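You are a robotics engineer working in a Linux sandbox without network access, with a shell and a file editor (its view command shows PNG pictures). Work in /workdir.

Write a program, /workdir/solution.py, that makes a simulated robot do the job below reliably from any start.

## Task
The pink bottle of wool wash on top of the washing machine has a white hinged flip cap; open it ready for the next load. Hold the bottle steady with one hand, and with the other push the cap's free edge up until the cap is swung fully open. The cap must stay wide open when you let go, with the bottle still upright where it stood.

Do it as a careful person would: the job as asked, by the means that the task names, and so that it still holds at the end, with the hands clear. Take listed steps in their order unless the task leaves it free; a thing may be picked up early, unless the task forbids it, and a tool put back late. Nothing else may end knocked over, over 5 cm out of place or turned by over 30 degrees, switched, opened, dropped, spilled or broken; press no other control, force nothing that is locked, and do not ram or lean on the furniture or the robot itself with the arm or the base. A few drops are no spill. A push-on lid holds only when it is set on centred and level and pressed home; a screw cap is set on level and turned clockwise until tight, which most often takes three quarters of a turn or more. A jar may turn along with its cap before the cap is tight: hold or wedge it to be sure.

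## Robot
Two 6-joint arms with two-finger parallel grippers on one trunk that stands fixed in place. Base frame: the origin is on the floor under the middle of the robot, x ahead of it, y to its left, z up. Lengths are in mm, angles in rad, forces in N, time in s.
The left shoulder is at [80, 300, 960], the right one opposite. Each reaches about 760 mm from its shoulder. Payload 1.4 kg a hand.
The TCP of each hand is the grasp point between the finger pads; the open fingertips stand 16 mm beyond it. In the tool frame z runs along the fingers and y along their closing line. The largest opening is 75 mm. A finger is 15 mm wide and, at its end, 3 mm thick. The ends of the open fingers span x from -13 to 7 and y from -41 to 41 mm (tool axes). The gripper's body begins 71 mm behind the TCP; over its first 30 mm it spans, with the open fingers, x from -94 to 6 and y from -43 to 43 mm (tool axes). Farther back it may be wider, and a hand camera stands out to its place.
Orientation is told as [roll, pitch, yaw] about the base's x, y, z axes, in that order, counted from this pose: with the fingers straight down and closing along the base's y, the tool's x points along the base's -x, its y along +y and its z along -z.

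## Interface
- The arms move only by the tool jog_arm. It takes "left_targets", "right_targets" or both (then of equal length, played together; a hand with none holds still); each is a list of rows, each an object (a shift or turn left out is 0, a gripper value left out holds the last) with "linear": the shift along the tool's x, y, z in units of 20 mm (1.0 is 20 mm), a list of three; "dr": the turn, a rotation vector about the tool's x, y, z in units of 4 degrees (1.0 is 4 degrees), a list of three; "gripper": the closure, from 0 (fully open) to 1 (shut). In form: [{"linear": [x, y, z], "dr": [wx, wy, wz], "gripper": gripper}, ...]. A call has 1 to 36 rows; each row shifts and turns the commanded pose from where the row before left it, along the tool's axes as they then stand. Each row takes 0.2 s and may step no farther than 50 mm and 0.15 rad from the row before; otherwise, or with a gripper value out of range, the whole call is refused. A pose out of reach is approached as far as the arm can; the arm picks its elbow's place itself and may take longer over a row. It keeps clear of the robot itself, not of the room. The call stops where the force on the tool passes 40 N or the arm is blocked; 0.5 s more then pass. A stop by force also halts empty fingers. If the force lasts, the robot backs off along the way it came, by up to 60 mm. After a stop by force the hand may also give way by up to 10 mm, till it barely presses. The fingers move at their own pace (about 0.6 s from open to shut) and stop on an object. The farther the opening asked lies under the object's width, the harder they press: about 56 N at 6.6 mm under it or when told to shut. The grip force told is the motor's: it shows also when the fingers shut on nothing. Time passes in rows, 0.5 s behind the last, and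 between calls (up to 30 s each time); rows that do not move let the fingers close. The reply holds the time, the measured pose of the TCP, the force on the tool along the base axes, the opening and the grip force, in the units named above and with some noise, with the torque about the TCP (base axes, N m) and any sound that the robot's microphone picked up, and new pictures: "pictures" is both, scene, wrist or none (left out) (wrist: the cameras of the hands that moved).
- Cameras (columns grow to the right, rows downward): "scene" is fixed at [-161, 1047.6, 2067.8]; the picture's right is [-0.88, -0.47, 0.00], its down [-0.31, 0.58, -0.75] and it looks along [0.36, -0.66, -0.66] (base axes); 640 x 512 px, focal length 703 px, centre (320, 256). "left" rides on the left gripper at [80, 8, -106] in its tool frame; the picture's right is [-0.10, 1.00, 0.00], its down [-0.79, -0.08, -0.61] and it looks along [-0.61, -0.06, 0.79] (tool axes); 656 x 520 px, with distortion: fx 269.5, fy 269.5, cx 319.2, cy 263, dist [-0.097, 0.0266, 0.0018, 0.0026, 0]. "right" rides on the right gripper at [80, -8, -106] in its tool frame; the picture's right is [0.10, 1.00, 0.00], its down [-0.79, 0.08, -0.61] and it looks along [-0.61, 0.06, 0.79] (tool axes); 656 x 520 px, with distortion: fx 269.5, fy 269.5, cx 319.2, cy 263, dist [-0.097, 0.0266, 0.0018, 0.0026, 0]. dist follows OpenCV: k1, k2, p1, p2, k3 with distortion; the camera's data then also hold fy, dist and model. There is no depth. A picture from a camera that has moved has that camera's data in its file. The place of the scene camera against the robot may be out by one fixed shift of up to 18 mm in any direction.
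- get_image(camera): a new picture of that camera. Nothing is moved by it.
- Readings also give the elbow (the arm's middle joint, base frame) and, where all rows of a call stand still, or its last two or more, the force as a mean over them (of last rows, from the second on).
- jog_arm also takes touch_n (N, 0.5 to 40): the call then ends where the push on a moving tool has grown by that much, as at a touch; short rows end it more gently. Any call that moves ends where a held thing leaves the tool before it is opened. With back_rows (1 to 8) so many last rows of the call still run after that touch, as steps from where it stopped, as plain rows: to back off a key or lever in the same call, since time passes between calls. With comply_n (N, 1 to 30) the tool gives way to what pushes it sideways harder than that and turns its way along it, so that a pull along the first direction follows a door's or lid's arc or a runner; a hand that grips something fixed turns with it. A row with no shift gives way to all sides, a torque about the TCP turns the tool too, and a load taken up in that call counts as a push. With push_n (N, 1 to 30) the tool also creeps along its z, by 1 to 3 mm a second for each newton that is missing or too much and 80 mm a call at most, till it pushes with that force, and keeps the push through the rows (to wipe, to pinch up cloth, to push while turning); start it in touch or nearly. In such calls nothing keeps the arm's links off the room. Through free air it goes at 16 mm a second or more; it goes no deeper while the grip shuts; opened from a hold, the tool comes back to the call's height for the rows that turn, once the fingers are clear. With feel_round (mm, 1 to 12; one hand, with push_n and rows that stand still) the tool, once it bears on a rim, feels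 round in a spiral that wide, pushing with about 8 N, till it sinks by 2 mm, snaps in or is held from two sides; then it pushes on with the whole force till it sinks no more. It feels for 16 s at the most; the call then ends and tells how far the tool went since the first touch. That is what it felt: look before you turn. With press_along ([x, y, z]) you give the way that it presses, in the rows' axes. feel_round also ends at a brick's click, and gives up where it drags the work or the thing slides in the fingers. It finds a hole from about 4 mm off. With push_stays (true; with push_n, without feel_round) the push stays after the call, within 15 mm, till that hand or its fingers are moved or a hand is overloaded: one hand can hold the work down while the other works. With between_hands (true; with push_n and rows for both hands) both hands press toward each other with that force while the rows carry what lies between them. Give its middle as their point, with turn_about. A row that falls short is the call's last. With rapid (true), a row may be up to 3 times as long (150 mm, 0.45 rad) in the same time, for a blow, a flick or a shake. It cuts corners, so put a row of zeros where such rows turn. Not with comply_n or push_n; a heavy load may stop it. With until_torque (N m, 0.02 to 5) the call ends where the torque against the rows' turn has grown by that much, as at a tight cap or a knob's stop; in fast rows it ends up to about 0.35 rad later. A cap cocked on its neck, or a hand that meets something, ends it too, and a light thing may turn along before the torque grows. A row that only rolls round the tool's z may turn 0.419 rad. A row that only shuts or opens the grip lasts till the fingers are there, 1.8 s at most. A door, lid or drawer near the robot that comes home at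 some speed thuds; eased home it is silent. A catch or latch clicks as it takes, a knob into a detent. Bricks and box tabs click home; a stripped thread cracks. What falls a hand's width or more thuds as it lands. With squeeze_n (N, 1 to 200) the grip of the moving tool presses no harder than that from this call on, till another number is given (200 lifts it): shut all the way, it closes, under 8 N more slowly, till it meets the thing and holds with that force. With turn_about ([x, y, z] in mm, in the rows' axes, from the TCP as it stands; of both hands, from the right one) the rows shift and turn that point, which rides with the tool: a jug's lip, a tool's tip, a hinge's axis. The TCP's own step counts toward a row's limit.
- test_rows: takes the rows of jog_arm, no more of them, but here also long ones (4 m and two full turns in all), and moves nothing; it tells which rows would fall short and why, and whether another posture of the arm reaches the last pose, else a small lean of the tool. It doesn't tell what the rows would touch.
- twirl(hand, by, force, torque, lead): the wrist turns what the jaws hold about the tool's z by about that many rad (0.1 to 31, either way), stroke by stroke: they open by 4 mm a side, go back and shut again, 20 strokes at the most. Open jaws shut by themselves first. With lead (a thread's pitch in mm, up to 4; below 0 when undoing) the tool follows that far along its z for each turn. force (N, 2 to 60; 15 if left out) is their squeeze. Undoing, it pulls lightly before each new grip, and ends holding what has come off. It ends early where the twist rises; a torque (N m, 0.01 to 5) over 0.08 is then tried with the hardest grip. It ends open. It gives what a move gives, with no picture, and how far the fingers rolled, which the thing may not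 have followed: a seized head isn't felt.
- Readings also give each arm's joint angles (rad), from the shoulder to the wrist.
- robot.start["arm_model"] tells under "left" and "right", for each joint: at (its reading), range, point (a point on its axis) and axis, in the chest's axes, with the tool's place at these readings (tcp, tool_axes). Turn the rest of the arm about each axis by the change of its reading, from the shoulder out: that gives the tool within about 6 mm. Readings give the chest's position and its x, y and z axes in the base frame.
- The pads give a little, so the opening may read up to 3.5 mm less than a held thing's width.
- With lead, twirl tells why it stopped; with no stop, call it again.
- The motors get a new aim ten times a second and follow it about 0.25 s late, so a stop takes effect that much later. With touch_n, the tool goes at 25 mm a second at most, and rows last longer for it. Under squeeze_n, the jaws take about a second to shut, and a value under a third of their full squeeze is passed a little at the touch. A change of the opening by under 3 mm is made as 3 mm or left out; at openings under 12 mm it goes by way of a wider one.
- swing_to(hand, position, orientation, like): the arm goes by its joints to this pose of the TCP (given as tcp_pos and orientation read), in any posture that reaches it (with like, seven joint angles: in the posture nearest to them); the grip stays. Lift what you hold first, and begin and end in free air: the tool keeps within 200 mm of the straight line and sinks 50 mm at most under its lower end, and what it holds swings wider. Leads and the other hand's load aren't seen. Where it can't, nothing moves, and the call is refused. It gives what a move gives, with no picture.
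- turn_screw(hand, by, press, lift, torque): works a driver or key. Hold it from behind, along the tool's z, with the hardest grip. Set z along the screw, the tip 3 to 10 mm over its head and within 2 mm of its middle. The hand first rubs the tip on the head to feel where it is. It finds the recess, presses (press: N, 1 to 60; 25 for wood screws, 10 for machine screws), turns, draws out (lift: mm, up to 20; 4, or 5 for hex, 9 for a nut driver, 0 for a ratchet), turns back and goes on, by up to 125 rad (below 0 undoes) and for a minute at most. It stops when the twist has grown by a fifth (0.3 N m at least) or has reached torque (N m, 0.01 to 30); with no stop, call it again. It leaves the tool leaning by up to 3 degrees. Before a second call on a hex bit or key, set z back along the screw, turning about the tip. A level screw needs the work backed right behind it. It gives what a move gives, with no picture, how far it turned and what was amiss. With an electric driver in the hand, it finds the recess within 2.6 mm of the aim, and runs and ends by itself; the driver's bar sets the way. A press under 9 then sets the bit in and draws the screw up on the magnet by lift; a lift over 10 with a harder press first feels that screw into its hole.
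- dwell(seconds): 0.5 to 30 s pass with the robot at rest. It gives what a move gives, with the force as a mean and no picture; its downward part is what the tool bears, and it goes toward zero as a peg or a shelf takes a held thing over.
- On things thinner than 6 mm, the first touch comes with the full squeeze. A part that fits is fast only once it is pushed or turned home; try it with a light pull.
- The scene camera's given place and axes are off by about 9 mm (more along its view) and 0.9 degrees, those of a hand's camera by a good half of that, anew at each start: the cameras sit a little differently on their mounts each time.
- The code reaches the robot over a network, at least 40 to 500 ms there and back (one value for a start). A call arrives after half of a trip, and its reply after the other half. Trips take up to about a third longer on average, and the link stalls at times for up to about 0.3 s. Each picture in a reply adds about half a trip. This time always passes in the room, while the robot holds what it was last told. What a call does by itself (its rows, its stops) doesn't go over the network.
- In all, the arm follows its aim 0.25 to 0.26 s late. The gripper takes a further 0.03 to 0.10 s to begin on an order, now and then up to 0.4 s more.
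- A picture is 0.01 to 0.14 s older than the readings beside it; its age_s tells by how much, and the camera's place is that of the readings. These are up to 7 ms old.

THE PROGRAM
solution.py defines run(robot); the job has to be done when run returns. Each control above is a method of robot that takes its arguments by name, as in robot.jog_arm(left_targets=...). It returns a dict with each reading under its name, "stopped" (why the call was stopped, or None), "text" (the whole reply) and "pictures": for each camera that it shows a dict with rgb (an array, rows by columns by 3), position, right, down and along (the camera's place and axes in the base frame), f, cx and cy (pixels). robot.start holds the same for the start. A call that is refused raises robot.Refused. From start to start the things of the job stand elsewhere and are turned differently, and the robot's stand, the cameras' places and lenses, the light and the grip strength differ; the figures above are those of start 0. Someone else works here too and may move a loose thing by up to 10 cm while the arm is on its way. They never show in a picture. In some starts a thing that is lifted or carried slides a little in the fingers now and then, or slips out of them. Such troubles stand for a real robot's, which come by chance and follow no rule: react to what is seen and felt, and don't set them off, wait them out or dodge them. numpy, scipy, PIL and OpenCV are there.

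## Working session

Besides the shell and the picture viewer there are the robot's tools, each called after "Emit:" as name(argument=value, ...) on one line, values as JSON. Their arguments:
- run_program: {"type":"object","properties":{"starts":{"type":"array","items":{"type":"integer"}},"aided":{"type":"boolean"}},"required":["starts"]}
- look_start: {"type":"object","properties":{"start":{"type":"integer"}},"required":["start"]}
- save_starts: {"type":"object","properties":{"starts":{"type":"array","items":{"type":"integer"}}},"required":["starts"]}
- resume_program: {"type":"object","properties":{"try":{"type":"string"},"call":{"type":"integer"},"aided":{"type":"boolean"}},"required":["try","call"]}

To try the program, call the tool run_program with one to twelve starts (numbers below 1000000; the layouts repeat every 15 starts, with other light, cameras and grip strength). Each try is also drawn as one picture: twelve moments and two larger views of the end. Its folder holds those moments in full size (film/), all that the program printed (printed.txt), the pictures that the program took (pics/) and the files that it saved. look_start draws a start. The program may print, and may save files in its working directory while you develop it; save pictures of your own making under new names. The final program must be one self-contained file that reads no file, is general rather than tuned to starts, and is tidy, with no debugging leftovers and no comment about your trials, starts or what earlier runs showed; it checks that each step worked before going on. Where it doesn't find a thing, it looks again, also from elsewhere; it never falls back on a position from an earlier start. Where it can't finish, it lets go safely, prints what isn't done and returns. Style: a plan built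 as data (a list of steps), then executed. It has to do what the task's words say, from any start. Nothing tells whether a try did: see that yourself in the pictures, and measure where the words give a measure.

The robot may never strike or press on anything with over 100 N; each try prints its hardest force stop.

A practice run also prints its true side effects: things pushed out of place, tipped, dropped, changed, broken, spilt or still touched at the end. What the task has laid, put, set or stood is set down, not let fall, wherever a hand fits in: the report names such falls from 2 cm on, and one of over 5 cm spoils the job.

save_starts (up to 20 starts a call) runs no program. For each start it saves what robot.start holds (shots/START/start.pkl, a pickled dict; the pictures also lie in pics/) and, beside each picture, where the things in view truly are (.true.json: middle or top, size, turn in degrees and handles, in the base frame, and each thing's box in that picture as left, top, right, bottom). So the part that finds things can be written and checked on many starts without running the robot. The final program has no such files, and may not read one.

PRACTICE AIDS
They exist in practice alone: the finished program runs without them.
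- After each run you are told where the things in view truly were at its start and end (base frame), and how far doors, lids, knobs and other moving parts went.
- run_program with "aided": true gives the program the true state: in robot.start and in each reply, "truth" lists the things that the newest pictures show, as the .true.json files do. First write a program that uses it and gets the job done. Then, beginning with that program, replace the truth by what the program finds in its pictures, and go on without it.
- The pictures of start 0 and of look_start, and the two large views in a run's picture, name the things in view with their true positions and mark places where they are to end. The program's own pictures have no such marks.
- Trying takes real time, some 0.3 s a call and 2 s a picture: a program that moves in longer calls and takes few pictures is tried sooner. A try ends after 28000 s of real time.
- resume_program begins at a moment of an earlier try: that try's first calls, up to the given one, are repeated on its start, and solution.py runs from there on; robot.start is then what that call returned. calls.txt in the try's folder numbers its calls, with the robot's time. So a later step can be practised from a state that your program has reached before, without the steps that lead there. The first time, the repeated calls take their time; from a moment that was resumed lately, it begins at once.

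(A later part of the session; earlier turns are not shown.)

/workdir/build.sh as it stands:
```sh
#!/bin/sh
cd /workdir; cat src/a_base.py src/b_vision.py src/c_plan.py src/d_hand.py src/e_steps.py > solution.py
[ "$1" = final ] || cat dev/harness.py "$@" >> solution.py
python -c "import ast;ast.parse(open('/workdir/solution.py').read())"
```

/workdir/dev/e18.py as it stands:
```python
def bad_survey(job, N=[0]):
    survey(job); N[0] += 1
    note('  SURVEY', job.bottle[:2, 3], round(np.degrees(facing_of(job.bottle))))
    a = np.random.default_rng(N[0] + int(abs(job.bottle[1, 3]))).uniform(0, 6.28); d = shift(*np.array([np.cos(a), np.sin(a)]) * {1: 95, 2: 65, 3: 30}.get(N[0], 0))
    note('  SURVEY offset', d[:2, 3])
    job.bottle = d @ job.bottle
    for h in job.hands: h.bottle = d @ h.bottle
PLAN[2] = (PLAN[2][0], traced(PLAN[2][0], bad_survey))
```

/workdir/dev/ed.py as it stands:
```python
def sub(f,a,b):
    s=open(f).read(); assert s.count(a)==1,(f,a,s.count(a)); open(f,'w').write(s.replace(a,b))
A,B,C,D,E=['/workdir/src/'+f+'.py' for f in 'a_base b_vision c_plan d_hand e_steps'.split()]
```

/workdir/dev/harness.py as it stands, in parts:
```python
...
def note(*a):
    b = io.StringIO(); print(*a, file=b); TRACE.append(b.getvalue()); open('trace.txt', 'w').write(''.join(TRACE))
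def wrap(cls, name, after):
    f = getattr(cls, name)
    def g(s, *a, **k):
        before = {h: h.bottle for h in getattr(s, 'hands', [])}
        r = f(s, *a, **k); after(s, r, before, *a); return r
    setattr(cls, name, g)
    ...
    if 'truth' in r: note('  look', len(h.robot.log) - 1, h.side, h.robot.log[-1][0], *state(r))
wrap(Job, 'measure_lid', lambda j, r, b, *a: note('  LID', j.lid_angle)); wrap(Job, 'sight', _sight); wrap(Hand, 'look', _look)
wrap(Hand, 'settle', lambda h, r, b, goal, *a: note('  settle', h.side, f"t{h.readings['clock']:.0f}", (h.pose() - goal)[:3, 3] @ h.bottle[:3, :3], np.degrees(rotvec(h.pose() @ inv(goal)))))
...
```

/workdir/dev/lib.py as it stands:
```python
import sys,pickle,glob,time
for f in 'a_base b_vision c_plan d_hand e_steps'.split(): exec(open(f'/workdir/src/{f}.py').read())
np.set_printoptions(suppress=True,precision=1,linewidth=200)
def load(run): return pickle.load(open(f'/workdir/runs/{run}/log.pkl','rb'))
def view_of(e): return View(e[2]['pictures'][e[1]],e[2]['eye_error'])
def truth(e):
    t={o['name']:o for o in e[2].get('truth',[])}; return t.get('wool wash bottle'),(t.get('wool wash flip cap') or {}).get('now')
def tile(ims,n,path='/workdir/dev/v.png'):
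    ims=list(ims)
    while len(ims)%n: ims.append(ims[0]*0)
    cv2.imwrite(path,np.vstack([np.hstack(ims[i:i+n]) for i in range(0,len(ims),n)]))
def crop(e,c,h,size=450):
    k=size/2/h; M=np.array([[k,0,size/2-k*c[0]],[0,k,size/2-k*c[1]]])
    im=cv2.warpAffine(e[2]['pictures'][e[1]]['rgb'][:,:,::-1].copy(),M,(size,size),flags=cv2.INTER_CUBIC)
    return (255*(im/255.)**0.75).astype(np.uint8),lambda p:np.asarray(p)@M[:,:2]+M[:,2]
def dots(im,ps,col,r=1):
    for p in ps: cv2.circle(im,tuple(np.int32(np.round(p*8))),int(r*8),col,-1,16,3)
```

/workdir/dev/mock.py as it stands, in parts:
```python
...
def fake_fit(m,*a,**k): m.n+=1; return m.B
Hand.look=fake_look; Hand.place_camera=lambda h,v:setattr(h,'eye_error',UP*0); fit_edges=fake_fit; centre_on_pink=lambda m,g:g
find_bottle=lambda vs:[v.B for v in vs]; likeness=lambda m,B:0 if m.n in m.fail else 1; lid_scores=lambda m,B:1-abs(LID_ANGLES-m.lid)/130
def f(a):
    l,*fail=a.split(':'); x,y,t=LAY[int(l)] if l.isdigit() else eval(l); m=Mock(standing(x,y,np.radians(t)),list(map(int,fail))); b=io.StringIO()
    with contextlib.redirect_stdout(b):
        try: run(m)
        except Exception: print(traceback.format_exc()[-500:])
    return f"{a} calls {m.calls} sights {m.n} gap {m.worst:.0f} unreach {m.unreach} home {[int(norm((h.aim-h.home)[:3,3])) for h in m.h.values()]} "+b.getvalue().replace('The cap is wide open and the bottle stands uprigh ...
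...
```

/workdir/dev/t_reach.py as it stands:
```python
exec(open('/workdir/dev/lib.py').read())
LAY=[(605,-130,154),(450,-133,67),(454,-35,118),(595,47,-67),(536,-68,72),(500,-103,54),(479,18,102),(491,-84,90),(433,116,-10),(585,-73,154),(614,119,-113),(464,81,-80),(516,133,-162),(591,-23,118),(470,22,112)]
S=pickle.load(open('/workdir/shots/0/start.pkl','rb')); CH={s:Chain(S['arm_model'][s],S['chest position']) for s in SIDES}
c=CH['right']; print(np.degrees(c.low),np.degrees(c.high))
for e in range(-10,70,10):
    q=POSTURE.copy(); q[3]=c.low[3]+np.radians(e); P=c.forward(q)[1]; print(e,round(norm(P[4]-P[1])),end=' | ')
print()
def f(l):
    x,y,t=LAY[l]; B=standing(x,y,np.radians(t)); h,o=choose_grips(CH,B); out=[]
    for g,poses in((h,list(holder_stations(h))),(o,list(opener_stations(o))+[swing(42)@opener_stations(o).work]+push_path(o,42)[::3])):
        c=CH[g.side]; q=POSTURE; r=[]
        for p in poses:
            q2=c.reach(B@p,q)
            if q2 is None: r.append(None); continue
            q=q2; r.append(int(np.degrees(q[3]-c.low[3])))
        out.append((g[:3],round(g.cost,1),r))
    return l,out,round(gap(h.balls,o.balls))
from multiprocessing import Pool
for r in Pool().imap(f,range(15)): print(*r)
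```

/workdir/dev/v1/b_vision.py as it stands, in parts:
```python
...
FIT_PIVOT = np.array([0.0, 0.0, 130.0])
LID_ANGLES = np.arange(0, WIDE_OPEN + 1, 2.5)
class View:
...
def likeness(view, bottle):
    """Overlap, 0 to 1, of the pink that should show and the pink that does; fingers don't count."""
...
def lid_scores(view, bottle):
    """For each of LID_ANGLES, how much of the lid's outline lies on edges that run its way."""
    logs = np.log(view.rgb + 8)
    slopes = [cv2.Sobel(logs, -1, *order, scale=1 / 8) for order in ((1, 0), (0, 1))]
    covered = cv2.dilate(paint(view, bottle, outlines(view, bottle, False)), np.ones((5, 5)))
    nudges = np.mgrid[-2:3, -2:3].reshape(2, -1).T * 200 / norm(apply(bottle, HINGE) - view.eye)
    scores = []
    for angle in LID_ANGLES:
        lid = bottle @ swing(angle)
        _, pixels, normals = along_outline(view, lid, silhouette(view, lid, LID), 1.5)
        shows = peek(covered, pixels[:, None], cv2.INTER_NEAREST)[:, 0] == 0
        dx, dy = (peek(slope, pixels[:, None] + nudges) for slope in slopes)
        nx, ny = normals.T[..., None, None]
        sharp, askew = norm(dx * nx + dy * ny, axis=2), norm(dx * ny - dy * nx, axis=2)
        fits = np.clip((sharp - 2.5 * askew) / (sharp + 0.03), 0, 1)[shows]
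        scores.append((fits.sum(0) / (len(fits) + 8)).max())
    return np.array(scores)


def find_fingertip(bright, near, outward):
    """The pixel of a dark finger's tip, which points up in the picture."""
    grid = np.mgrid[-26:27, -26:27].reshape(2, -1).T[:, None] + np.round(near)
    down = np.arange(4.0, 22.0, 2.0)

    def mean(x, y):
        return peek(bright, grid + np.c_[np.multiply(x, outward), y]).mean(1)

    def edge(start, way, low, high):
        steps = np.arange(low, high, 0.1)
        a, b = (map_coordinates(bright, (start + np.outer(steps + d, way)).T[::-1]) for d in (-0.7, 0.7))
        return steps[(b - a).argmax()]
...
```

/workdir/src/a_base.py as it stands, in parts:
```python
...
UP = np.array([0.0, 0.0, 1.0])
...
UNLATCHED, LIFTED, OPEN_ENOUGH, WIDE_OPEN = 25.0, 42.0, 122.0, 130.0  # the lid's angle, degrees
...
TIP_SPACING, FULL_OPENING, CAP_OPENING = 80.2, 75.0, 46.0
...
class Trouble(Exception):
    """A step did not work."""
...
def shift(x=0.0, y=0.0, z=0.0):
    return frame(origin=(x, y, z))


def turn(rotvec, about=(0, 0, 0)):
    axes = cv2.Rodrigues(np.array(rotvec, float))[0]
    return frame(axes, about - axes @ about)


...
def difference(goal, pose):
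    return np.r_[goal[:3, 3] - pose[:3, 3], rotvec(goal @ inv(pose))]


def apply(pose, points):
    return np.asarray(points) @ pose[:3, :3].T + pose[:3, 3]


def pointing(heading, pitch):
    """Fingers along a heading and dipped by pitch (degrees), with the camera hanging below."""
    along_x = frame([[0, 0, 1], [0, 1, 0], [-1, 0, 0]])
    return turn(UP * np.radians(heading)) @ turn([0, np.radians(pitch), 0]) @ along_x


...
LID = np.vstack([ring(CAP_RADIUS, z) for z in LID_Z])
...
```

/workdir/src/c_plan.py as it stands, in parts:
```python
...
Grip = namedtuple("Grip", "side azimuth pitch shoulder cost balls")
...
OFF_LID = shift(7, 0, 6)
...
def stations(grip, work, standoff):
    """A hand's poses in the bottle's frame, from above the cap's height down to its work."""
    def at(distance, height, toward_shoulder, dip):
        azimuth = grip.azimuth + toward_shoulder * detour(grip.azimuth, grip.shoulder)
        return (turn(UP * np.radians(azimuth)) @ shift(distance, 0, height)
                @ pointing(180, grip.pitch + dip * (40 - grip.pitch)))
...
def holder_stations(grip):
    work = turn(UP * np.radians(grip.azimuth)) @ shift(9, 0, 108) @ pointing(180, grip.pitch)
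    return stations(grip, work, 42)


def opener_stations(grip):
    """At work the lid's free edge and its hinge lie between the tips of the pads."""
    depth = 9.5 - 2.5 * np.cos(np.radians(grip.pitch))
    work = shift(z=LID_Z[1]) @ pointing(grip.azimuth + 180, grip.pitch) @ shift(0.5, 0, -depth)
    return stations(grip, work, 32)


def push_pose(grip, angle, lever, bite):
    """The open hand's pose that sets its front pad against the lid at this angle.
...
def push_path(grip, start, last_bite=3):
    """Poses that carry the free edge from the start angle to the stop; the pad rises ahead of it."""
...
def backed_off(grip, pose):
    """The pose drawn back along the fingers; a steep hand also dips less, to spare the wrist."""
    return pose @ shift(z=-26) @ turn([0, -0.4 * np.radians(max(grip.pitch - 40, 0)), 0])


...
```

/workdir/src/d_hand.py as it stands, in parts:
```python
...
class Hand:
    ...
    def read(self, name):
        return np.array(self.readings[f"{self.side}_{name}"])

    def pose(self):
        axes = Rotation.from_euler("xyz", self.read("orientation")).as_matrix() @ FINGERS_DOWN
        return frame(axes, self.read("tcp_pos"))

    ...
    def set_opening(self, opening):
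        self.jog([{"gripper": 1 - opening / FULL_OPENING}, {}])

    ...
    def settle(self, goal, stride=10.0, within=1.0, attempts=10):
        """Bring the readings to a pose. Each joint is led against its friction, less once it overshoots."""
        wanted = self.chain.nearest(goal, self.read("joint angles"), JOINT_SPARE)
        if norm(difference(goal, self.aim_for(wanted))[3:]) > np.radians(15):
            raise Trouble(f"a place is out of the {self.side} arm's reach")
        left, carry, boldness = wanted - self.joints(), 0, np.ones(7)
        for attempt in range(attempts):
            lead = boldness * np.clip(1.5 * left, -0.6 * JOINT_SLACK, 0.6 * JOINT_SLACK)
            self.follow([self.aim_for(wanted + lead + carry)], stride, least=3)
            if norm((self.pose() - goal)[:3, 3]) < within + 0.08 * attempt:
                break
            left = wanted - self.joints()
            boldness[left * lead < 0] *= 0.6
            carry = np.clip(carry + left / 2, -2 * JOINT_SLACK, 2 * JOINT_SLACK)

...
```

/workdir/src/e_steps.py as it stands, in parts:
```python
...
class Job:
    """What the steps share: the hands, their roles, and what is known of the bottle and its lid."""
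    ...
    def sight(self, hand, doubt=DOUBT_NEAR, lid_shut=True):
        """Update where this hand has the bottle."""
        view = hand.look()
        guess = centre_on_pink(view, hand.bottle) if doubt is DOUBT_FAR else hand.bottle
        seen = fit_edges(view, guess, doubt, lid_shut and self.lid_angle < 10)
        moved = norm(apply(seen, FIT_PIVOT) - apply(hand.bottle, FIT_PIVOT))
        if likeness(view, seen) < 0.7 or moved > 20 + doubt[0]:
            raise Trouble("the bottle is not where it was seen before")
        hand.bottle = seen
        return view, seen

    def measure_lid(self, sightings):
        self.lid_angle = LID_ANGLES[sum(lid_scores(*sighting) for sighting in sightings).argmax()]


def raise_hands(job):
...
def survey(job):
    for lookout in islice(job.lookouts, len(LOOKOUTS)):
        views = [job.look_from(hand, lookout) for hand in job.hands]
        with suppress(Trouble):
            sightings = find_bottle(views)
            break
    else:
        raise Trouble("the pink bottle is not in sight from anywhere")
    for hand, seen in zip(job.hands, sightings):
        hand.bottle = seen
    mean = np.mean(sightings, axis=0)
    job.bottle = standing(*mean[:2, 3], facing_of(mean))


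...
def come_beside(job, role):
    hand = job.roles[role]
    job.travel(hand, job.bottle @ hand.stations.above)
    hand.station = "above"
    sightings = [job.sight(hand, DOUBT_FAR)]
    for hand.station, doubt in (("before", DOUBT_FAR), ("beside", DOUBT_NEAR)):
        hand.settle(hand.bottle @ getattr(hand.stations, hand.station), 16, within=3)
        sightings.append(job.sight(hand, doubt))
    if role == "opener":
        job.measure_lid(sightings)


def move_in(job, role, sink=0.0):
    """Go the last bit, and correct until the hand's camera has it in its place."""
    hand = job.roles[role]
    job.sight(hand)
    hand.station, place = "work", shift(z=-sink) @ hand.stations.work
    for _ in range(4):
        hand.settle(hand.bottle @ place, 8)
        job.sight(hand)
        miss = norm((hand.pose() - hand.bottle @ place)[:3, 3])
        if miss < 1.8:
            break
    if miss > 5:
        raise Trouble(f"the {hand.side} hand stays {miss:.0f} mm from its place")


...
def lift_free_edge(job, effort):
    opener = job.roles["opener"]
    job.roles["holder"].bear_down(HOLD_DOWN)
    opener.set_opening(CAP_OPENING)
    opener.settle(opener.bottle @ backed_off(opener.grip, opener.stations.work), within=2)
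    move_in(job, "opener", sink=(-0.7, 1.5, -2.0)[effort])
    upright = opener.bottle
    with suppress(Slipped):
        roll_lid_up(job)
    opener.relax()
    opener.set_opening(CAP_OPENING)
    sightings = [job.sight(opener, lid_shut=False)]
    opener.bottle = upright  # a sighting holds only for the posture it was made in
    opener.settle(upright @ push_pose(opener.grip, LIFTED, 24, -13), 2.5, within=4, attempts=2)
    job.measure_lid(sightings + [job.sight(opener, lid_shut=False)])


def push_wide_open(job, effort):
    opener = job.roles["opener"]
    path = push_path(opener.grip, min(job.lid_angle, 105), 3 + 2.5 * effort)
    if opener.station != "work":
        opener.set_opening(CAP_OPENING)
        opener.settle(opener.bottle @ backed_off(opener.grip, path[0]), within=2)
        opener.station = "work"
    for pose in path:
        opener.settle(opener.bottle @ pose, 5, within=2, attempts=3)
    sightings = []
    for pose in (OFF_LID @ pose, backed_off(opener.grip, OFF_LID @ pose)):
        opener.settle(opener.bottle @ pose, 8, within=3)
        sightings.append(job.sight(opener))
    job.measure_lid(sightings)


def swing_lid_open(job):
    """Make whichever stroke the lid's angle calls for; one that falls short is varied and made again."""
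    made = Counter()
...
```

```bash
cd /workdir && cp -r src dev/v2 && python - <<'EOF'
exec(open('dev/ed.py').read())
sub(B,'''    return np.array(scores)


def find_fingertip''','''    return np.array(scores)


def read_lid(sightings):
    """The lid's angle that suits all the (view, bottle) pairs; a grip may have turned the bottle a little."""
    scores = np.max([np.mean([lid_scores(view, bottle @ turn(UP * yaw)) for view, bottle in sightings], axis=0)
                     for yaw in np.radians([-12, -6, 0, 6, 12])], axis=0)
    angle = LID_ANGLES[scores.argmax()]
    if scores.max() < scores[abs(LID_ANGLES - angle) > 20].max() + 0.03:
        raise Trouble("the lid doesn't show clearly")
    return angle


def find_fingertip''')
sub(E,'''
    def measure_lid(self, sightings):
        self.lid_angle = LID_ANGLES[sum(lid_scores(*sighting) for sighting in sightings).argmax()]
''','')
sub(E,'''        job.measure_lid(sightings)


def move_in''','''        job.lid_angle = read_lid(sightings)


def move_in''')
sub(E,'''    job.measure_lid(sightings + [job.sight(opener, lid_shut=False)])''','''    job.lid_angle = read_lid(sightings + [job.sight(opener, lid_shut=False)])''')
sub(E,'''        sightings.append(job.sight(opener))
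    job.measure_lid(sightings)
''','''        sightings.append(job.sight(opener))
    angle = read_lid(sightings)
    if angle < job.lid_angle - 15:
        raise Trouble("the cap looks less open than before the push")
    job.lid_angle = angle
''')
sub(E,'''    job.measure_lid(sightings)
    if job.lid_angle < OPEN''','''    job.lid_angle = read_lid(sightings)
    if job.lid_angle < OPEN''')
sub(E,'''    if opener.station != "work":
        opener.set_opening(CAP_OPENING)
''','''    if distance(opener.pose(), opener.bottle @ path[0]) > 22:
        opener.set_opening(CAP_OPENING)
''')
sub(E,'''within=2)
        opener.station = "work"
''','''within=2)
    opener.station = "work"
''')
sub(A,'''def apply(pose, points):
    return np.asarray(points) @ pose[:3, :3].T + pose[:3, 3]
''','''def apply(pose, points):
    return np.asarray(points) @ pose[:3, :3].T + pose[:3, 3]


def distance(pose, other, point=(0, 0, 0)):
    return norm(apply(pose, point) - apply(other, point))
''')
sub(C,'''    def at(distance, height, toward_shoulder, dip):''','''    def at(radius, height, toward_shoulder, dip):''')
sub(C,'''shift(distance, 0, height)''','''shift(radius, 0, height)''')
sub(D,'''norm((self.pose() - goal)[:3, 3]) < within''','''distance(self.pose(), goal) < within''')
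sub(E,'''        moved = norm(apply(seen, FIT_PIVOT) - apply(hand.bottle, FIT_PIVOT))
        if likeness(view, seen) < 0.7 or moved > 20 + doubt[0]:''','''        if likeness(view, seen) < 0.7 or distance(seen, hand.bottle, FIT_PIVOT) > 20 + doubt[0]:''')
sub(E,'''    job.sight(hand)
    hand.station, place = "work", shift(z=-sink) @ hand.stations.work
''','''    _, at_first = job.sight(hand)
    hand.station, place = "work", shift(z=-sink) @ hand.stations.work
''')
sub(E,'''        miss = norm((hand.pose() - hand.bottle @ place)[:3, 3])
''','''        if distance(hand.bottle, at_first, FIT_PIVOT) > 12:
            raise Trouble(f"the bottle moves as the {hand.side} hand comes in")
        miss = distance(hand.pose(), hand.bottle @ place)
''')
sub(E,'''        with suppress(Trouble):
            job.sight(hand, lid_shut=False)
''','''        carried = difference(hand.pose(), hand.bottle @ hand.stations.work)
        hand.bottle = shift(*carried[:2]) @ hand.bottle
''')
sub(C,'''    work = turn(UP * np.radians(grip.azimuth)) @ shift(9, 0, 108) @ pointing(180, grip.pitch)
''','''    """Taken askew, the oval meets one pad beyond its middle, so the fingers go farther in."""
    beyond = 8 * abs(np.sin(2 * np.radians(grip.azimuth)))
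    work = turn(UP * np.radians(grip.azimuth)) @ shift(min(9, 12 - beyond), 0, 108) @ pointing(180, grip.pitch)
''')
H='/workdir/dev/harness.py'
sub(H,'''wrap(Job, 'measure_lid', lambda j, r, b, *a: note('  LID', j.lid_angle)); wrap(Job''','''def read_lid(s, f=read_lid):
    a = f(s); note('  LID', a); return a
wrap(Job''')
EOF
./build.sh && time python dev/mock.py 2 1:20 0 3:9 4:14
cat > dev/t_dist.py <<'EOF'
exec(open('/workdir/dev/lib.py').read())
for az in (50,70,90,110,130):
  for pitch in (5,29,53,77):
    g=Grip('left',az,pitch,np.array([0,500,100]),0,None); S=opener_stations(g); last=backed_off(g,OFF_LID@push_path(g,42)[-1]); un=push_pose(g,LIFTED,24,-13)
    print(az,pitch,'after lift',[round(distance(un,push_path(g,a)[0])) for a in (25,35,42,50,60,80,105)],'after push',[round(distance(last,push_path(g,a)[0])) for a in (25,60,80,105)],'beside',[round(distance(S.beside,push_path(g,a)[0])) for a in (25,60,80,105)])
EOF
python dev/t_dist.py
```

```text
2 calls 97 sights 35 gap 7 unreach 0 home [0, 0] Could not see that the cap stays open and the bottle upright. OK 
1:20 calls 85 sights 30 gap 9 unreach 0 home [0, 0] Could not push the cap's free edge up until it is fully open. OK 
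0 calls 122 sights 35 gap 16 unreach 0 home [0, 0] Could not see that the cap stays open and the bottle upright. OK 
3:9 calls 119 sights 35 gap 3 unreach 0 home [0, 0] Could not push the cap's free edge up until it is fully open. OK 
4:14 calls 75 sights 24 gap 6 unreach 0 home [0, 0] Could not push the cap's free edge up until it is fully open. OK 
50 5 after lift [8, 7, 8, 11, 15, 24, 33] after push [35, 23, 21, 25] beside [28, 37, 46, 55]
50 29 after lift [8, 7, 8, 11, 15, 24, 34] after push [41, 26, 22, 25] beside [28, 32, 40, 50]
50 53 after lift [8, 7, 8, 11, 15, 24, 34] after push [49, 33, 26, 26] beside [29, 26, 33, 44]
50 77 after lift [8, 7, 8, 11, 15, 24, 34] after push [54, 38, 29, 27] beside [30, 22, 27, 37]
70 5 after lift [7, 6, 8, 11, 17, 27, 36] after push [44, 31, 26, 26] beside [30, 38, 46, 55]
70 29 after lift [7, 6, 8, 11, 17, 26, 36] after push [48, 33, 27, 26] beside [30, 33, 40, 50]
70 53 after lift [7, 6, 8, 11, 17, 26, 37] after push [53, 36, 28, 26] beside [30, 28, 34, 45]
70 77 after lift [7, 6, 8, 11, 17, 26, 37] after push [57, 39, 31, 27] beside [30, 24, 30, 41]
90 5 after lift [7, 6, 8, 12, 18, 29, 39] after push [52, 39, 32, 27] beside [32, 39, 46, 53]
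90 29 after lift [7, 6, 8, 12, 18, 29, 38] after push [54, 38, 30, 27] beside [32, 33, 40, 48]
90 53 after lift [7, 6, 8, 12, 18, 29, 38] after push [56, 39, 30, 27] beside [31, 28, 35, 44]
90 77 after lift [7, 6, 8, 12, 18, 29, 38] after push [59, 40, 31, 27] beside [31, 25, 32, 42]
110 5 after lift [7, 6, 8, 11, 17, 26, 35] after push [55, 43, 35, 28] beside [34, 37, 41, 44]
110 29 after lift [7, 6, 8, 11, 17, 26, 36] after push [59, 44, 36, 28] beside [33, 32, 35, 41]
110 53 after lift [7, 6, 8, 11, 17, 27, 38] after push [59, 42, 33, 27] beside [32, 27, 31, 40]
110 77 after lift [7, 6, 8, 11, 17, 27, 37] after push [59, 41, 32, 27] beside [31, 24, 29, 38]
130 5 after lift [8, 7, 8, 11, 15, 23, 32] after push [58, 47, 39, 29] beside [36, 35, 35, 35]
130 29 after lift [8, 7, 8, 11, 15, 24, 34] after push [61, 48, 39, 29] beside [35, 30, 29, 32]
130 53 after lift [8, 7, 8, 11, 16, 25, 35] after push [60, 45, 36, 28] beside [34, 25, 25, 31]
130 77 after lift [8, 7, 8, 11, 16, 25, 35] after push [58, 41, 32, 27] beside [32, 22, 24, 33]
real	0m34.764s
user	1m5.715s
sys	0m1.200s
```

```bash
cd /workdir && python - <<'EOF'
exec(open('dev/ed.py').read())
sub(E,'''    if distance(opener.pose(), opener.bottle @ path[0]) > 22:
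''','''    if effort or opener.station != "work":
''')
sub(E,'''within=2)
    opener.station = "work"
''','''within=2)
        opener.station = "work"
''')
EOF
./build.sh; cat dev/lib.py; sed -n '/^def let_go/,/^def draw_back/p' src/e_steps.py; sed -e "s/^from multiprocessing.*//; s/^for s in Pool.*//" dev/mock.py > /tmp/m.py; cat >> /tmp/m.py <<'EOF'
_s=Job.sight
def s2(j,h,*a,**k):
    sys.stderr.write(f"{h.side} {h.station} {distance(h.bottle,h.robot.B):.1f}\n"); return _s(j,h,*a,**k)
Job.sight=s2
print(f('2'))
EOF
python /tmp/m.py 2>&1 | tr '\n' ';'
```

```text
import sys,pickle,glob,time
for f in 'a_base b_vision c_plan d_hand e_steps'.split(): exec(open(f'/workdir/src/{f}.py').read())
np.set_printoptions(suppress=True,precision=1,linewidth=200)
def load(run): return pickle.load(open(f'/workdir/runs/{run}/log.pkl','rb'))
def view_of(e): return View(e[2]['pictures'][e[1]],e[2]['eye_error'])
def truth(e):
    t={o['name']:o for o in e[2].get('truth',[])}; return t.get('wool wash bottle'),(t.get('wool wash flip cap') or {}).get('now')
def tile(ims,n,path='/workdir/dev/v.png'):
    ims=list(ims)
    while len(ims)%n: ims.append(ims[0]*0)
    cv2.imwrite(path,np.vstack([np.hstack(ims[i:i+n]) for i in range(0,len(ims),n)]))
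def crop(e,c,h,size=450):
    k=size/2/h; M=np.array([[k,0,size/2-k*c[0]],[0,k,size/2-k*c[1]]])
    im=cv2.warpAffine(e[2]['pictures'][e[1]]['rgb'][:,:,::-1].copy(),M,(size,size),flags=cv2.INTER_CUBIC)
    return (255*(im/255.)**0.75).astype(np.uint8),lambda p:np.asarray(p)@M[:,:2]+M[:,2]
def dots(im,ps,col,r=1):
    for p in ps: cv2.circle(im,tuple(np.int32(np.round(p*8))),int(r*8),col,-1,16,3)
def let_go(job, role, opening):
    hand = job.roles.get(role)
    if hand and hand.station == "work" and hand.read("opening") < opening - 4:
        hand.relax()
        hand.set_opening(opening)
        carried = difference(hand.pose(), hand.bottle @ hand.stations.work)
        hand.bottle = shift(*carried[:2]) @ hand.bottle


def draw_back(job, role, station):
left above 0.0;left before 0.0;left beside 0.0;right above 0.0;right before 0.0;right beside 0.0;left beside 0.0;left work 0.0;right beside 0.0;right work 0.0;right work 0.0;right work 0.0;right work 0.0;right work 0.0;right work 0.0;right work 0.0;right work 0.0;right work 0.0;right work 0.0;right work 0.0;right work 0.0;right work 0.0;right work 0.0;right work 0.0;left above 66.1;left above 0.0;left before 0.0;left beside 0.0;right above 0.0;right before 0.0;right beside 0.0;left beside 0.0;left work 0.0;left above 0.9;right above 0.0;2 calls 97 sights 35 gap 7 unreach 0 home [0, 0] Could not see that the cap stays open and the bottle upright. OK ;
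```

```bash
cd /workdir && sed -i 's/^Hand.look=fake_look;/Hand.bear_down=lambda h,f:None; Hand.look=fake_look;/' dev/mock.py && time python dev/mock.py 2 1:20 0 3:9 4:14 && python dev/t_reach.py && ./build.sh dev/e18.py
```

```text
2 calls 67 sights 26 gap 7 unreach 0 home [0, 0] OK 
1:20 calls 86 sights 30 gap 9 unreach 0 home [0, 0] Could not push the cap's free edge up until it is fully open. OK 
0 calls 85 sights 26 gap 5 unreach 0 home [0, 0] OK 
3:9 calls 117 sights 35 gap 3 unreach 0 home [0, 0] Could not push the cap's free edge up until it is fully open. OK 
4:14 calls 74 sights 24 gap 6 unreach 0 home [0, 0] Could not push the cap's free edge up until it is fully open. OK 
[-148.  -88.    0.    2.  -88.    2. -118.] [173. 118.   0. 175.  88. 178. 118.]
-10 507 | 0 514 | 10 516 | 20 515 | 30 510 | 40 501 | 50 488 | 60 471 | 
0 [(('left', 310, 7), np.float64(1.2), [60, 66, 64, 50]), (('right', 100, 5), np.float64(0.2), [72, 86, 81, 79, 72, 74, 65, 57])] -1
1 [(('left', 0, 7), np.float64(1.9), [65, 80, 59, 60]), (('right', 120, 65), 1.4, [110, 88, 67, 70, 114, 67, 67, 72])] 4
2 [(('left', 350, 7), np.float64(1.3), [92, 122, 126, 120]), (('right', 110, 53), 0.6, [102, 88, 74, 74, 86, 70, 65, 66])] 3
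3 [(('right', 340, 7), np.float64(1.3), [52, 67, 50, 45]), (('left', 230, 41), np.float64(2.6), [75, 69, 57, 53, 103, 49, 50, 58])] -2
4 [(('left', 10, 7), np.float64(3.1), [60, 80, 67, 64]), (('right', 130, 53), 2.6, [92, 74, 55, 54, 105, 49, 49, 56])] 3
5 [(('left', 20, 7), np.float64(1.4), [60, 77, 59, 59]), (('right', 130, 53), 2.6, [100, 85, 70, 70, 122, 68, 69, 75])] -2
6 [(('left', 10, 7), np.float64(3.4), [94, 124, 127, 122]), (('right', 130, 53), 2.6, [92, 74, 55, 54, 93, 47, 43, 47])] 3
7 [(('left', 350, 7), np.float64(1.3), [69, 89, 80, 78]), (('right', 110, 65), np.float64(0.7), [101, 74, 44, 46, 86, 40, 38, 44])] 4
8 [(('right', 290, 7), np.float64(1.0), [77, 100, 96, 92]), (('left', 110, 53), np.float64(0.7), [105, 88, 71, 75, 127, 74, 77, 83])] 6
9 [(('left', 310, 7), np.float64(1.2), [61, 83, 82, 73]), (('right', 100, 5), 0.2, [74, 91, 89, 86, 79, 82, 74, 67])] -1
10 [(('right', 10, 7), np.float64(1.3), [59, 66, 63, 49]), (('left', 260, 41), np.float64(4.0), [77, 70, 59, 56, 58, 50, 42, 40])] 0
11 [(('right', 0, 7), np.float64(1.3), [77, 97, 90, 88]), (('left', 240, 65), 1.4, [105, 80, 55, 57, 102, 53, 52, 58])] 4
12 [(('right', 90, 7), np.float64(1.7), [50, 64, 36, 34]), (('left', 290, 29), np.float64(1.6), [98, 103, 100, 99, 46, 95, 89, 84])] 1
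13 [(('left', 0, 7), np.float64(1.5), [64, 97, 99, 90]), (('right', 120, 29), np.float64(1.4), [70, 74, 68, 64, 79, 58, 51, 49])] -1
14 [(('left', 10, 7), np.float64(1.8), [97, 130, 136, 130]), (('right', 130, 53), np.float64(2.7), [92, 73, 53, 52, 84, 45, 37, 40])] 3
real	0m35.502s
user	1m0.079s
sys	0m1.076s
```

Emit:
run_program(starts=[135,105,129,143], aided=true)

```text
start 135: the program ran to its end; ended at 240 s after 144 calls; force stops 0; side effects: none; picture: runs/039_start135/film.png
truly, at the start (base frame, mm): wool wash bottle middle [605.0, -130.0, 927.0], turned -116.0 degrees; wool wash flip cap middle [605.0, -130.0, 1007.0], turned to -0.0 degrees (shut 0.0, open 130.0); detergent tablet middle [430.0, -270.0, 858.0], turned 80.0 degrees; detergent tablet middle [510.0, -260.0, 858.0], turned 105.0 degrees; tumble dryer start button middle [324.0, 345.0, 760.0], slid to -0.0 (shut 0.0, open 2.0); washing machine start button middle [344.0, -295.0, 760.0], slid to -0.0 (shut 0.0, open 2.0); washing machine power button middle [344.0, -190.0, 760.0], slid to -0.0 (shut 0.0, open 2.0); tumble dryer power button middle [324.0, 450.0, 760.0], slid to -0.0 (shut 0.0, open 2.0); laundry token middle [620.0, -270.0, 852.0], turned 120.0 degrees; washing machine soap drawer middle [427.0, 146.0, 770.0], slid to 0.0 (shut 0.0, open 200.0); washing machine program dial middle [336.0, -35.0, 776.0], turned to 0.0 degrees (shut 0.0, open 315.0); tumble dryer program dial middle [316.0, 605.0, 776.0], turned to 0.0 degrees (shut 0.0, open 315.0); token tin lid middle [748.0, -250.0, 888.0], turned to -0.0 degrees (shut 0.0, open 100.0); token tin middle [750.0, -250.0, 867.0], turned -95.0 degrees; laundry basket middle [580.0, 600.0,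 985.0], turned -90.0 degrees
truly, at the end (base frame, mm): wool wash bottle middle [610.0, -134.0, 927.0], turned -112.0 degrees; wool wash flip cap middle [636.0, -145.0, 1015.0], turned to 130.0 degrees (shut 0.0, open 130.0); detergent tablet middle [430.0, -270.0, 858.0], turned 80.0 degrees; washing machine start button middle [344.0, -295.0, 760.0], slid to -0.0 (shut 0.0, open 2.0); detergent tablet middle [510.0, -260.0, 858.0], turned 105.0 degrees; washing machine power button middle [344.0, -190.0, 760.0], slid to -0.0 (shut 0.0, open 2.0); washing machine soap drawer middle [427.0, 146.0, 770.0], slid to 0.0 (shut 0.0, open 200.0); washing machine program dial middle [336.0, -35.0, 776.0], turned to 0.0 degrees (shut 0.0, open 315.0); laundry token middle [620.0, -270.0, 852.0], turned 120.0 degrees
truly, parts that move: wool wash flip cap turns from 0 (shut) to 130 (open) degrees: -0 at the start, -0 to 130 on the way, 130 at the end; tumble dryer start button slides from 0 (shut) to 2 (open) mm: -0 at the start, -0 to -0 on the way, -0 at the end; washing machine start button slides from 0 (shut) to 2 (open) mm: -0 at the start, -0 to -0 on the way, -0 at the end; washing machine power button slides from 0 (shut) to 2 (open) mm: -0 at the start, -0 to -0 on the way, -0 at the end; tumble dryer power button slides from 0 (shut) to 2 (open) mm: -0 at the start, -0 to -0 on the way, -0 at the end; washing machine soap drawer slides from 0 (shut) to 200 (open) mm: 0 at the start, 0 to 0 on the way, 0 at the end; washing machine program dial turns from 0 (shut) to 315 (open) degrees: 0 at the start, 0 to 0 on the way, 0 at the end; tumble dryer program dial turns from 0 (shut) to 315 (open) degrees: 0 at the start, 0 to 0 on the way, 0 at the end
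Could not bring the holding hand beside the bottle: the bottle is not where it was seen before.
Could not bring the holding hand beside the bottle: the bottle is not where it was seen before.
The cap is wide open and the bottle stands upright.

start 105: the program ran to its end; ended at 237 s after 150 calls; force stops 0; side effects: none; picture: runs/039_start105/film.png
truly, at the start (base frame, mm): wool wash bottle middle [605.0, -130.0, 927.0], turned -116.0 degrees; wool wash flip cap middle [605.0, -130.0, 1007.0], turned to -0.0 degrees (shut 0.0, open 130.0); detergent tablet middle [430.0, -270.0, 858.0], turned 80.0 degrees; detergent tablet middle [510.0, -260.0, 858.0], turned 105.0 degrees; tumble dryer start button middle [324.0, 345.0, 760.0], slid to -0.0 (shut 0.0, open 2.0); washing machine start button middle [344.0, -295.0, 760.0], slid to -0.0 (shut 0.0, open 2.0); washing machine power button middle [344.0, -190.0, 760.0], slid to -0.0 (shut 0.0, open 2.0); tumble dryer power button middle [324.0, 450.0, 760.0], slid to -0.0 (shut 0.0, open 2.0); washing machine soap drawer middle [427.0, 146.0, 770.0], slid to 0.0 (shut 0.0, open 200.0); washing machine program dial middle [336.0, -35.0, 776.0], turned to 0.0 degrees (shut 0.0, open 315.0); tumble dryer program dial middle [316.0, 605.0, 776.0], turned to 0.0 degrees (shut 0.0, open 315.0); token tin lid middle [748.0, -250.0, 888.0], turned to -0.0 degrees (shut 0.0, open 100.0); token tin middle [750.0, -250.0, 867.0], turned -95.0 degrees; laundry basket middle [580.0, 600.0, 985.0], turned -90.0 degrees
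truly, at the end (base frame, mm): wool wash bottle middle [607.0, -131.0, 927.0], turned -114.0 degrees; wool wash flip cap middle [633.0, -143.0, 1015.0], turned to 130.0 degrees (shut 0.0, open 130.0); detergent tablet middle [430.0, -270.0, 858.0], turned 80.0 degrees; washing machine start button middle [344.0, -295.0, 760.0], slid to -0.0 (shut 0.0, open 2.0); detergent tablet middle [510.0, -260.0, 858.0], turned 105.0 degrees; washing machine power button middle [344.0, -190.0, 760.0], slid to -0.0 (shut 0.0, open 2.0); washing machine soap drawer middle [427.0, 146.0, 770.0], slid to 0.0 (shut 0.0, open 200.0); washing machine program dial middle [336.0, -35.0, 776.0], turned to 0.0 degrees (shut 0.0, open 315.0); laundry token middle [620.0, -270.0, 852.0], turned 120.0 degrees; tumble dryer program dial middle [316.0, 605.0, 776.0], turned to 0.0 degrees (shut 0.0, open 315.0)
truly, parts that move: wool wash flip cap turns from 0 (shut) to 130 (open) degrees: -0 at the start, -0 to 130 on the way, 130 at the end; tumble dryer start button slides from 0 (shut) to 2 (open) mm: -0 at the start, -0 to -0 on the way, -0 at the end; washing machine start button slides from 0 (shut) to 2 (open) mm: -0 at the start, -0 to -0 on the way, -0 at the end; washing machine power button slides from 0 (shut) to 2 (open) mm: -0 at the start, -0 to -0 on the way, -0 at the end; tumble dryer power button slides from 0 (shut) to 2 (open) mm: -0 at the start, -0 to -0 on the way, -0 at the end; washing machine soap drawer slides from 0 (shut) to 200 (open) mm: 0 at the start, 0 to 0 on the way, 0 at the end; washing machine program dial turns from 0 (shut) to 315 (open) degrees: 0 at the start, 0 to 0 on the way, 0 at the end; tumble dryer program dial turns from 0 (shut) to 315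 (open) degrees: 0 at the start, 0 to 0 on the way, 0 at the end
Could not choose which hand holds and which opens: the two hands can't both get at the bottle where it stands.
Could not bring the holding hand beside the bottle: the bottle is not where it was seen before.
The cap is wide open and the bottle stands upright.

start 129: the program ran to its end; ended at 226 s after 131 calls; force stops 0; side effects: none; picture: runs/039_start129/film.png
truly, at the start (base frame, mm): wool wash bottle middle [585.0, -73.0, 927.0], turned -116.0 degrees; wool wash flip cap middle [585.0, -73.0, 1007.0], turned to -0.0 degrees (shut 0.0, open 130.0); detergent tablet middle [480.0, -320.0, 858.0], turned 80.0 degrees; washing machine start button middle [394.0, -345.0, 760.0], slid to -0.0 (shut 0.0, open 2.0); washing machine power button middle [394.0, -240.0, 760.0], slid to -0.0 (shut 0.0, open 2.0); tumble dryer start button middle [374.0, 295.0, 760.0], slid to -0.0 (shut 0.0, open 2.0); detergent tablet middle [560.0, -310.0, 858.0], turned 105.0 degrees; tumble dryer power button middle [374.0, 400.0, 760.0], slid to -0.0 (shut 0.0, open 2.0); washing machine program dial middle [386.0, -85.0, 776.0], turned to 0.0 degrees (shut 0.0, open 315.0); laundry token middle [670.0, -320.0, 852.0], turned 120.0 degrees; tumble dryer program dial middle [366.0, 555.0, 776.0], turned to 0.0 degrees (shut 0.0, open 315.0); washing machine soap drawer middle [477.0, 96.0, 770.0], slid to 0.0 (shut 0.0, open 200.0); token tin lid middle [798.0, -300.0, 888.0], turned to -0.0 degrees (shut 0.0, open 100.0); token tin middle [800.0, -300.0, 867.0], turned -95.0 degrees; laundry basket middle [630.0, 550.0, 985.0], turned -90.0 degrees
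truly, at the end (base frame, mm): wool wash bottle middle [586.0, -75.0, 927.0], turned -114.0 degrees; wool wash flip cap middle [612.0, -86.0, 1015.0], turned to 130.0 degrees (shut 0.0, open 130.0); detergent tablet middle [480.0, -320.0, 858.0], turned 80.0 degrees; tumble dryer start button middle [374.0, 295.0, 760.0], slid to -0.0 (shut 0.0, open 2.0); washing machine power button middle [394.0, -240.0, 760.0], slid to -0.0 (shut 0.0, open 2.0); washing machine start button middle [394.0, -345.0, 760.0], slid to -0.0 (shut 0.0, open 2.0); washing machine program dial middle [386.0, -85.0, 776.0], turned to 0.0 degrees (shut 0.0, open 315.0); detergent tablet middle [560.0, -310.0, 858.0], turned 105.0 degrees; washing machine soap drawer middle [477.0, 96.0, 770.0], slid to 0.0 (shut 0.0, open 200.0); laundry token middle [670.0, -320.0, 852.0], turned 120.0 degrees
truly, parts that move: wool wash flip cap turns from 0 (shut) to 130 (open) degrees: -0 at the start, -0 to 130 on the way, 130 at the end; washing machine start button slides from 0 (shut) to 2 (open) mm: -0 at the start, -0 to -0 on the way, -0 at the end; washing machine power button slides from 0 (shut) to 2 (open) mm: -0 at the start, -0 to -0 on the way, -0 at the end; tumble dryer start button slides from 0 (shut) to 2 (open) mm: -0 at the start, -0 to -0 on the way, -0 at the end; tumble dryer power button slides from 0 (shut) to 2 (open) mm: -0 at the start, -0 to -0 on the way, -0 at the end; washing machine program dial turns from 0 (shut) to 315 (open) degrees: 0 at the start, 0 to 0 on the way, 0 at the end; tumble dryer program dial turns from 0 (shut) to 315 (open) degrees: 0 at the start, 0 to 0 on the way, 0 at the end; washing machine soap drawer slides from 0 (shut) to 200 (open)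 mm: 0 at the start, 0 to 0 on the way, 0 at the end
Could not bring the holding hand beside the bottle: the bottle is not where it was seen before.
Could not bring the holding hand beside the bottle: the bottle is not where it was seen before.
The cap is wide open and the bottle stands upright.

start 143: the program ran to its end; ended at 249 s after 124 calls; force stops 0; side effects: none; picture: runs/039_start143/film.png
truly, at the start (base frame, mm): wool wash bottle middle [433.0, 116.0, 927.0], turned 80.0 degrees; wool wash flip cap middle [433.0, 116.0, 1007.0], turned to -0.0 degrees (shut 0.0, open 130.0); detergent tablet middle [480.0, -220.0, 858.0], turned 80.0 degrees; washing machine start button middle [394.0, -245.0, 760.0], slid to -0.0 (shut 0.0, open 2.0); tumble dryer start button middle [374.0, 395.0, 760.0], slid to -0.0 (shut 0.0, open 2.0); washing machine soap drawer middle [477.0, 196.0, 770.0], slid to 0.0 (shut 0.0, open 200.0); detergent tablet middle [560.0, -210.0, 858.0], turned 105.0 degrees; washing machine power button middle [394.0, -140.0, 760.0], slid to -0.0 (shut 0.0, open 2.0); tumble dryer power button middle [374.0, 500.0, 760.0], slid to -0.0 (shut 0.0, open 2.0); laundry token middle [670.0, -220.0, 852.0], turned 120.0 degrees; washing machine program dial middle [386.0, 15.0, 776.0], turned to 0.0 degrees (shut 0.0, open 315.0); tumble dryer program dial middle [366.0, 655.0, 776.0], turned to 0.0 degrees (shut 0.0, open 315.0); token tin lid middle [798.0, -200.0, 888.0], turned to -0.0 degrees (shut 0.0, open 100.0); token tin middle [800.0, -200.0, 867.0], turned -95.0 degrees; laundry basket middle [630.0, 650.0, 985.0], turned -90.0 degrees
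truly, at the end (base frame, mm): wool wash bottle middle [439.0, 114.0, 927.0], turned 80.0 degrees; wool wash flip cap middle [411.0, 119.0, 1015.0], turned to 130.0 degrees (shut 0.0, open 130.0); detergent tablet middle [480.0, -220.0, 858.0], turned 80.0 degrees; washing machine start button middle [394.0, -245.0, 760.0], slid to -0.0 (shut 0.0, open 2.0); washing machine power button middle [394.0, -140.0, 760.0], slid to -0.0 (shut 0.0, open 2.0); detergent tablet middle [560.0, -210.0, 858.0], turned 105.0 degrees; washing machine soap drawer middle [477.0, 196.0, 770.0], slid to 0.0 (shut 0.0, open 200.0); washing machine program dial middle [386.0, 15.0, 776.0], turned to 0.0 degrees (shut 0.0, open 315.0); laundry token middle [670.0, -220.0, 852.0], turned 120.0 degrees
truly, parts that move: wool wash flip cap turns from 0 (shut) to 130 (open) degrees: -0 at the start, -0 to 130 on the way, 130 at the end; washing machine start button slides from 0 (shut) to 2 (open) mm: -0 at the start, -0 to -0 on the way, -0 at the end; tumble dryer start button slides from 0 (shut) to 2 (open) mm: -0 at the start, -0 to -0 on the way, -0 at the end; washing machine soap drawer slides from 0 (shut) to 200 (open) mm: 0 at the start, 0 to 0 on the way, 0 at the end; washing machine power button slides from 0 (shut) to 2 (open) mm: -0 at the start, -0 to -0 on the way, -0 at the end; tumble dryer power button slides from 0 (shut) to 2 (open) mm: -0 at the start, -0 to -0 on the way, -0 at the end; washing machine program dial turns from 0 (shut) to 315 (open) degrees: 0 at the start, 0 to 0 on the way, 0 at the end; tumble dryer program dial turns from 0 (shut) to 315 (open) degrees: 0 at the start, 0 to 0 on the way, 0 at the end
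Could not bring the holding hand beside the bottle: the bottle is not where it was seen before.
Could not bring the holding hand beside the bottle: the bottle is not where it was seen before.
The cap is wide open and the bottle stands upright.
```

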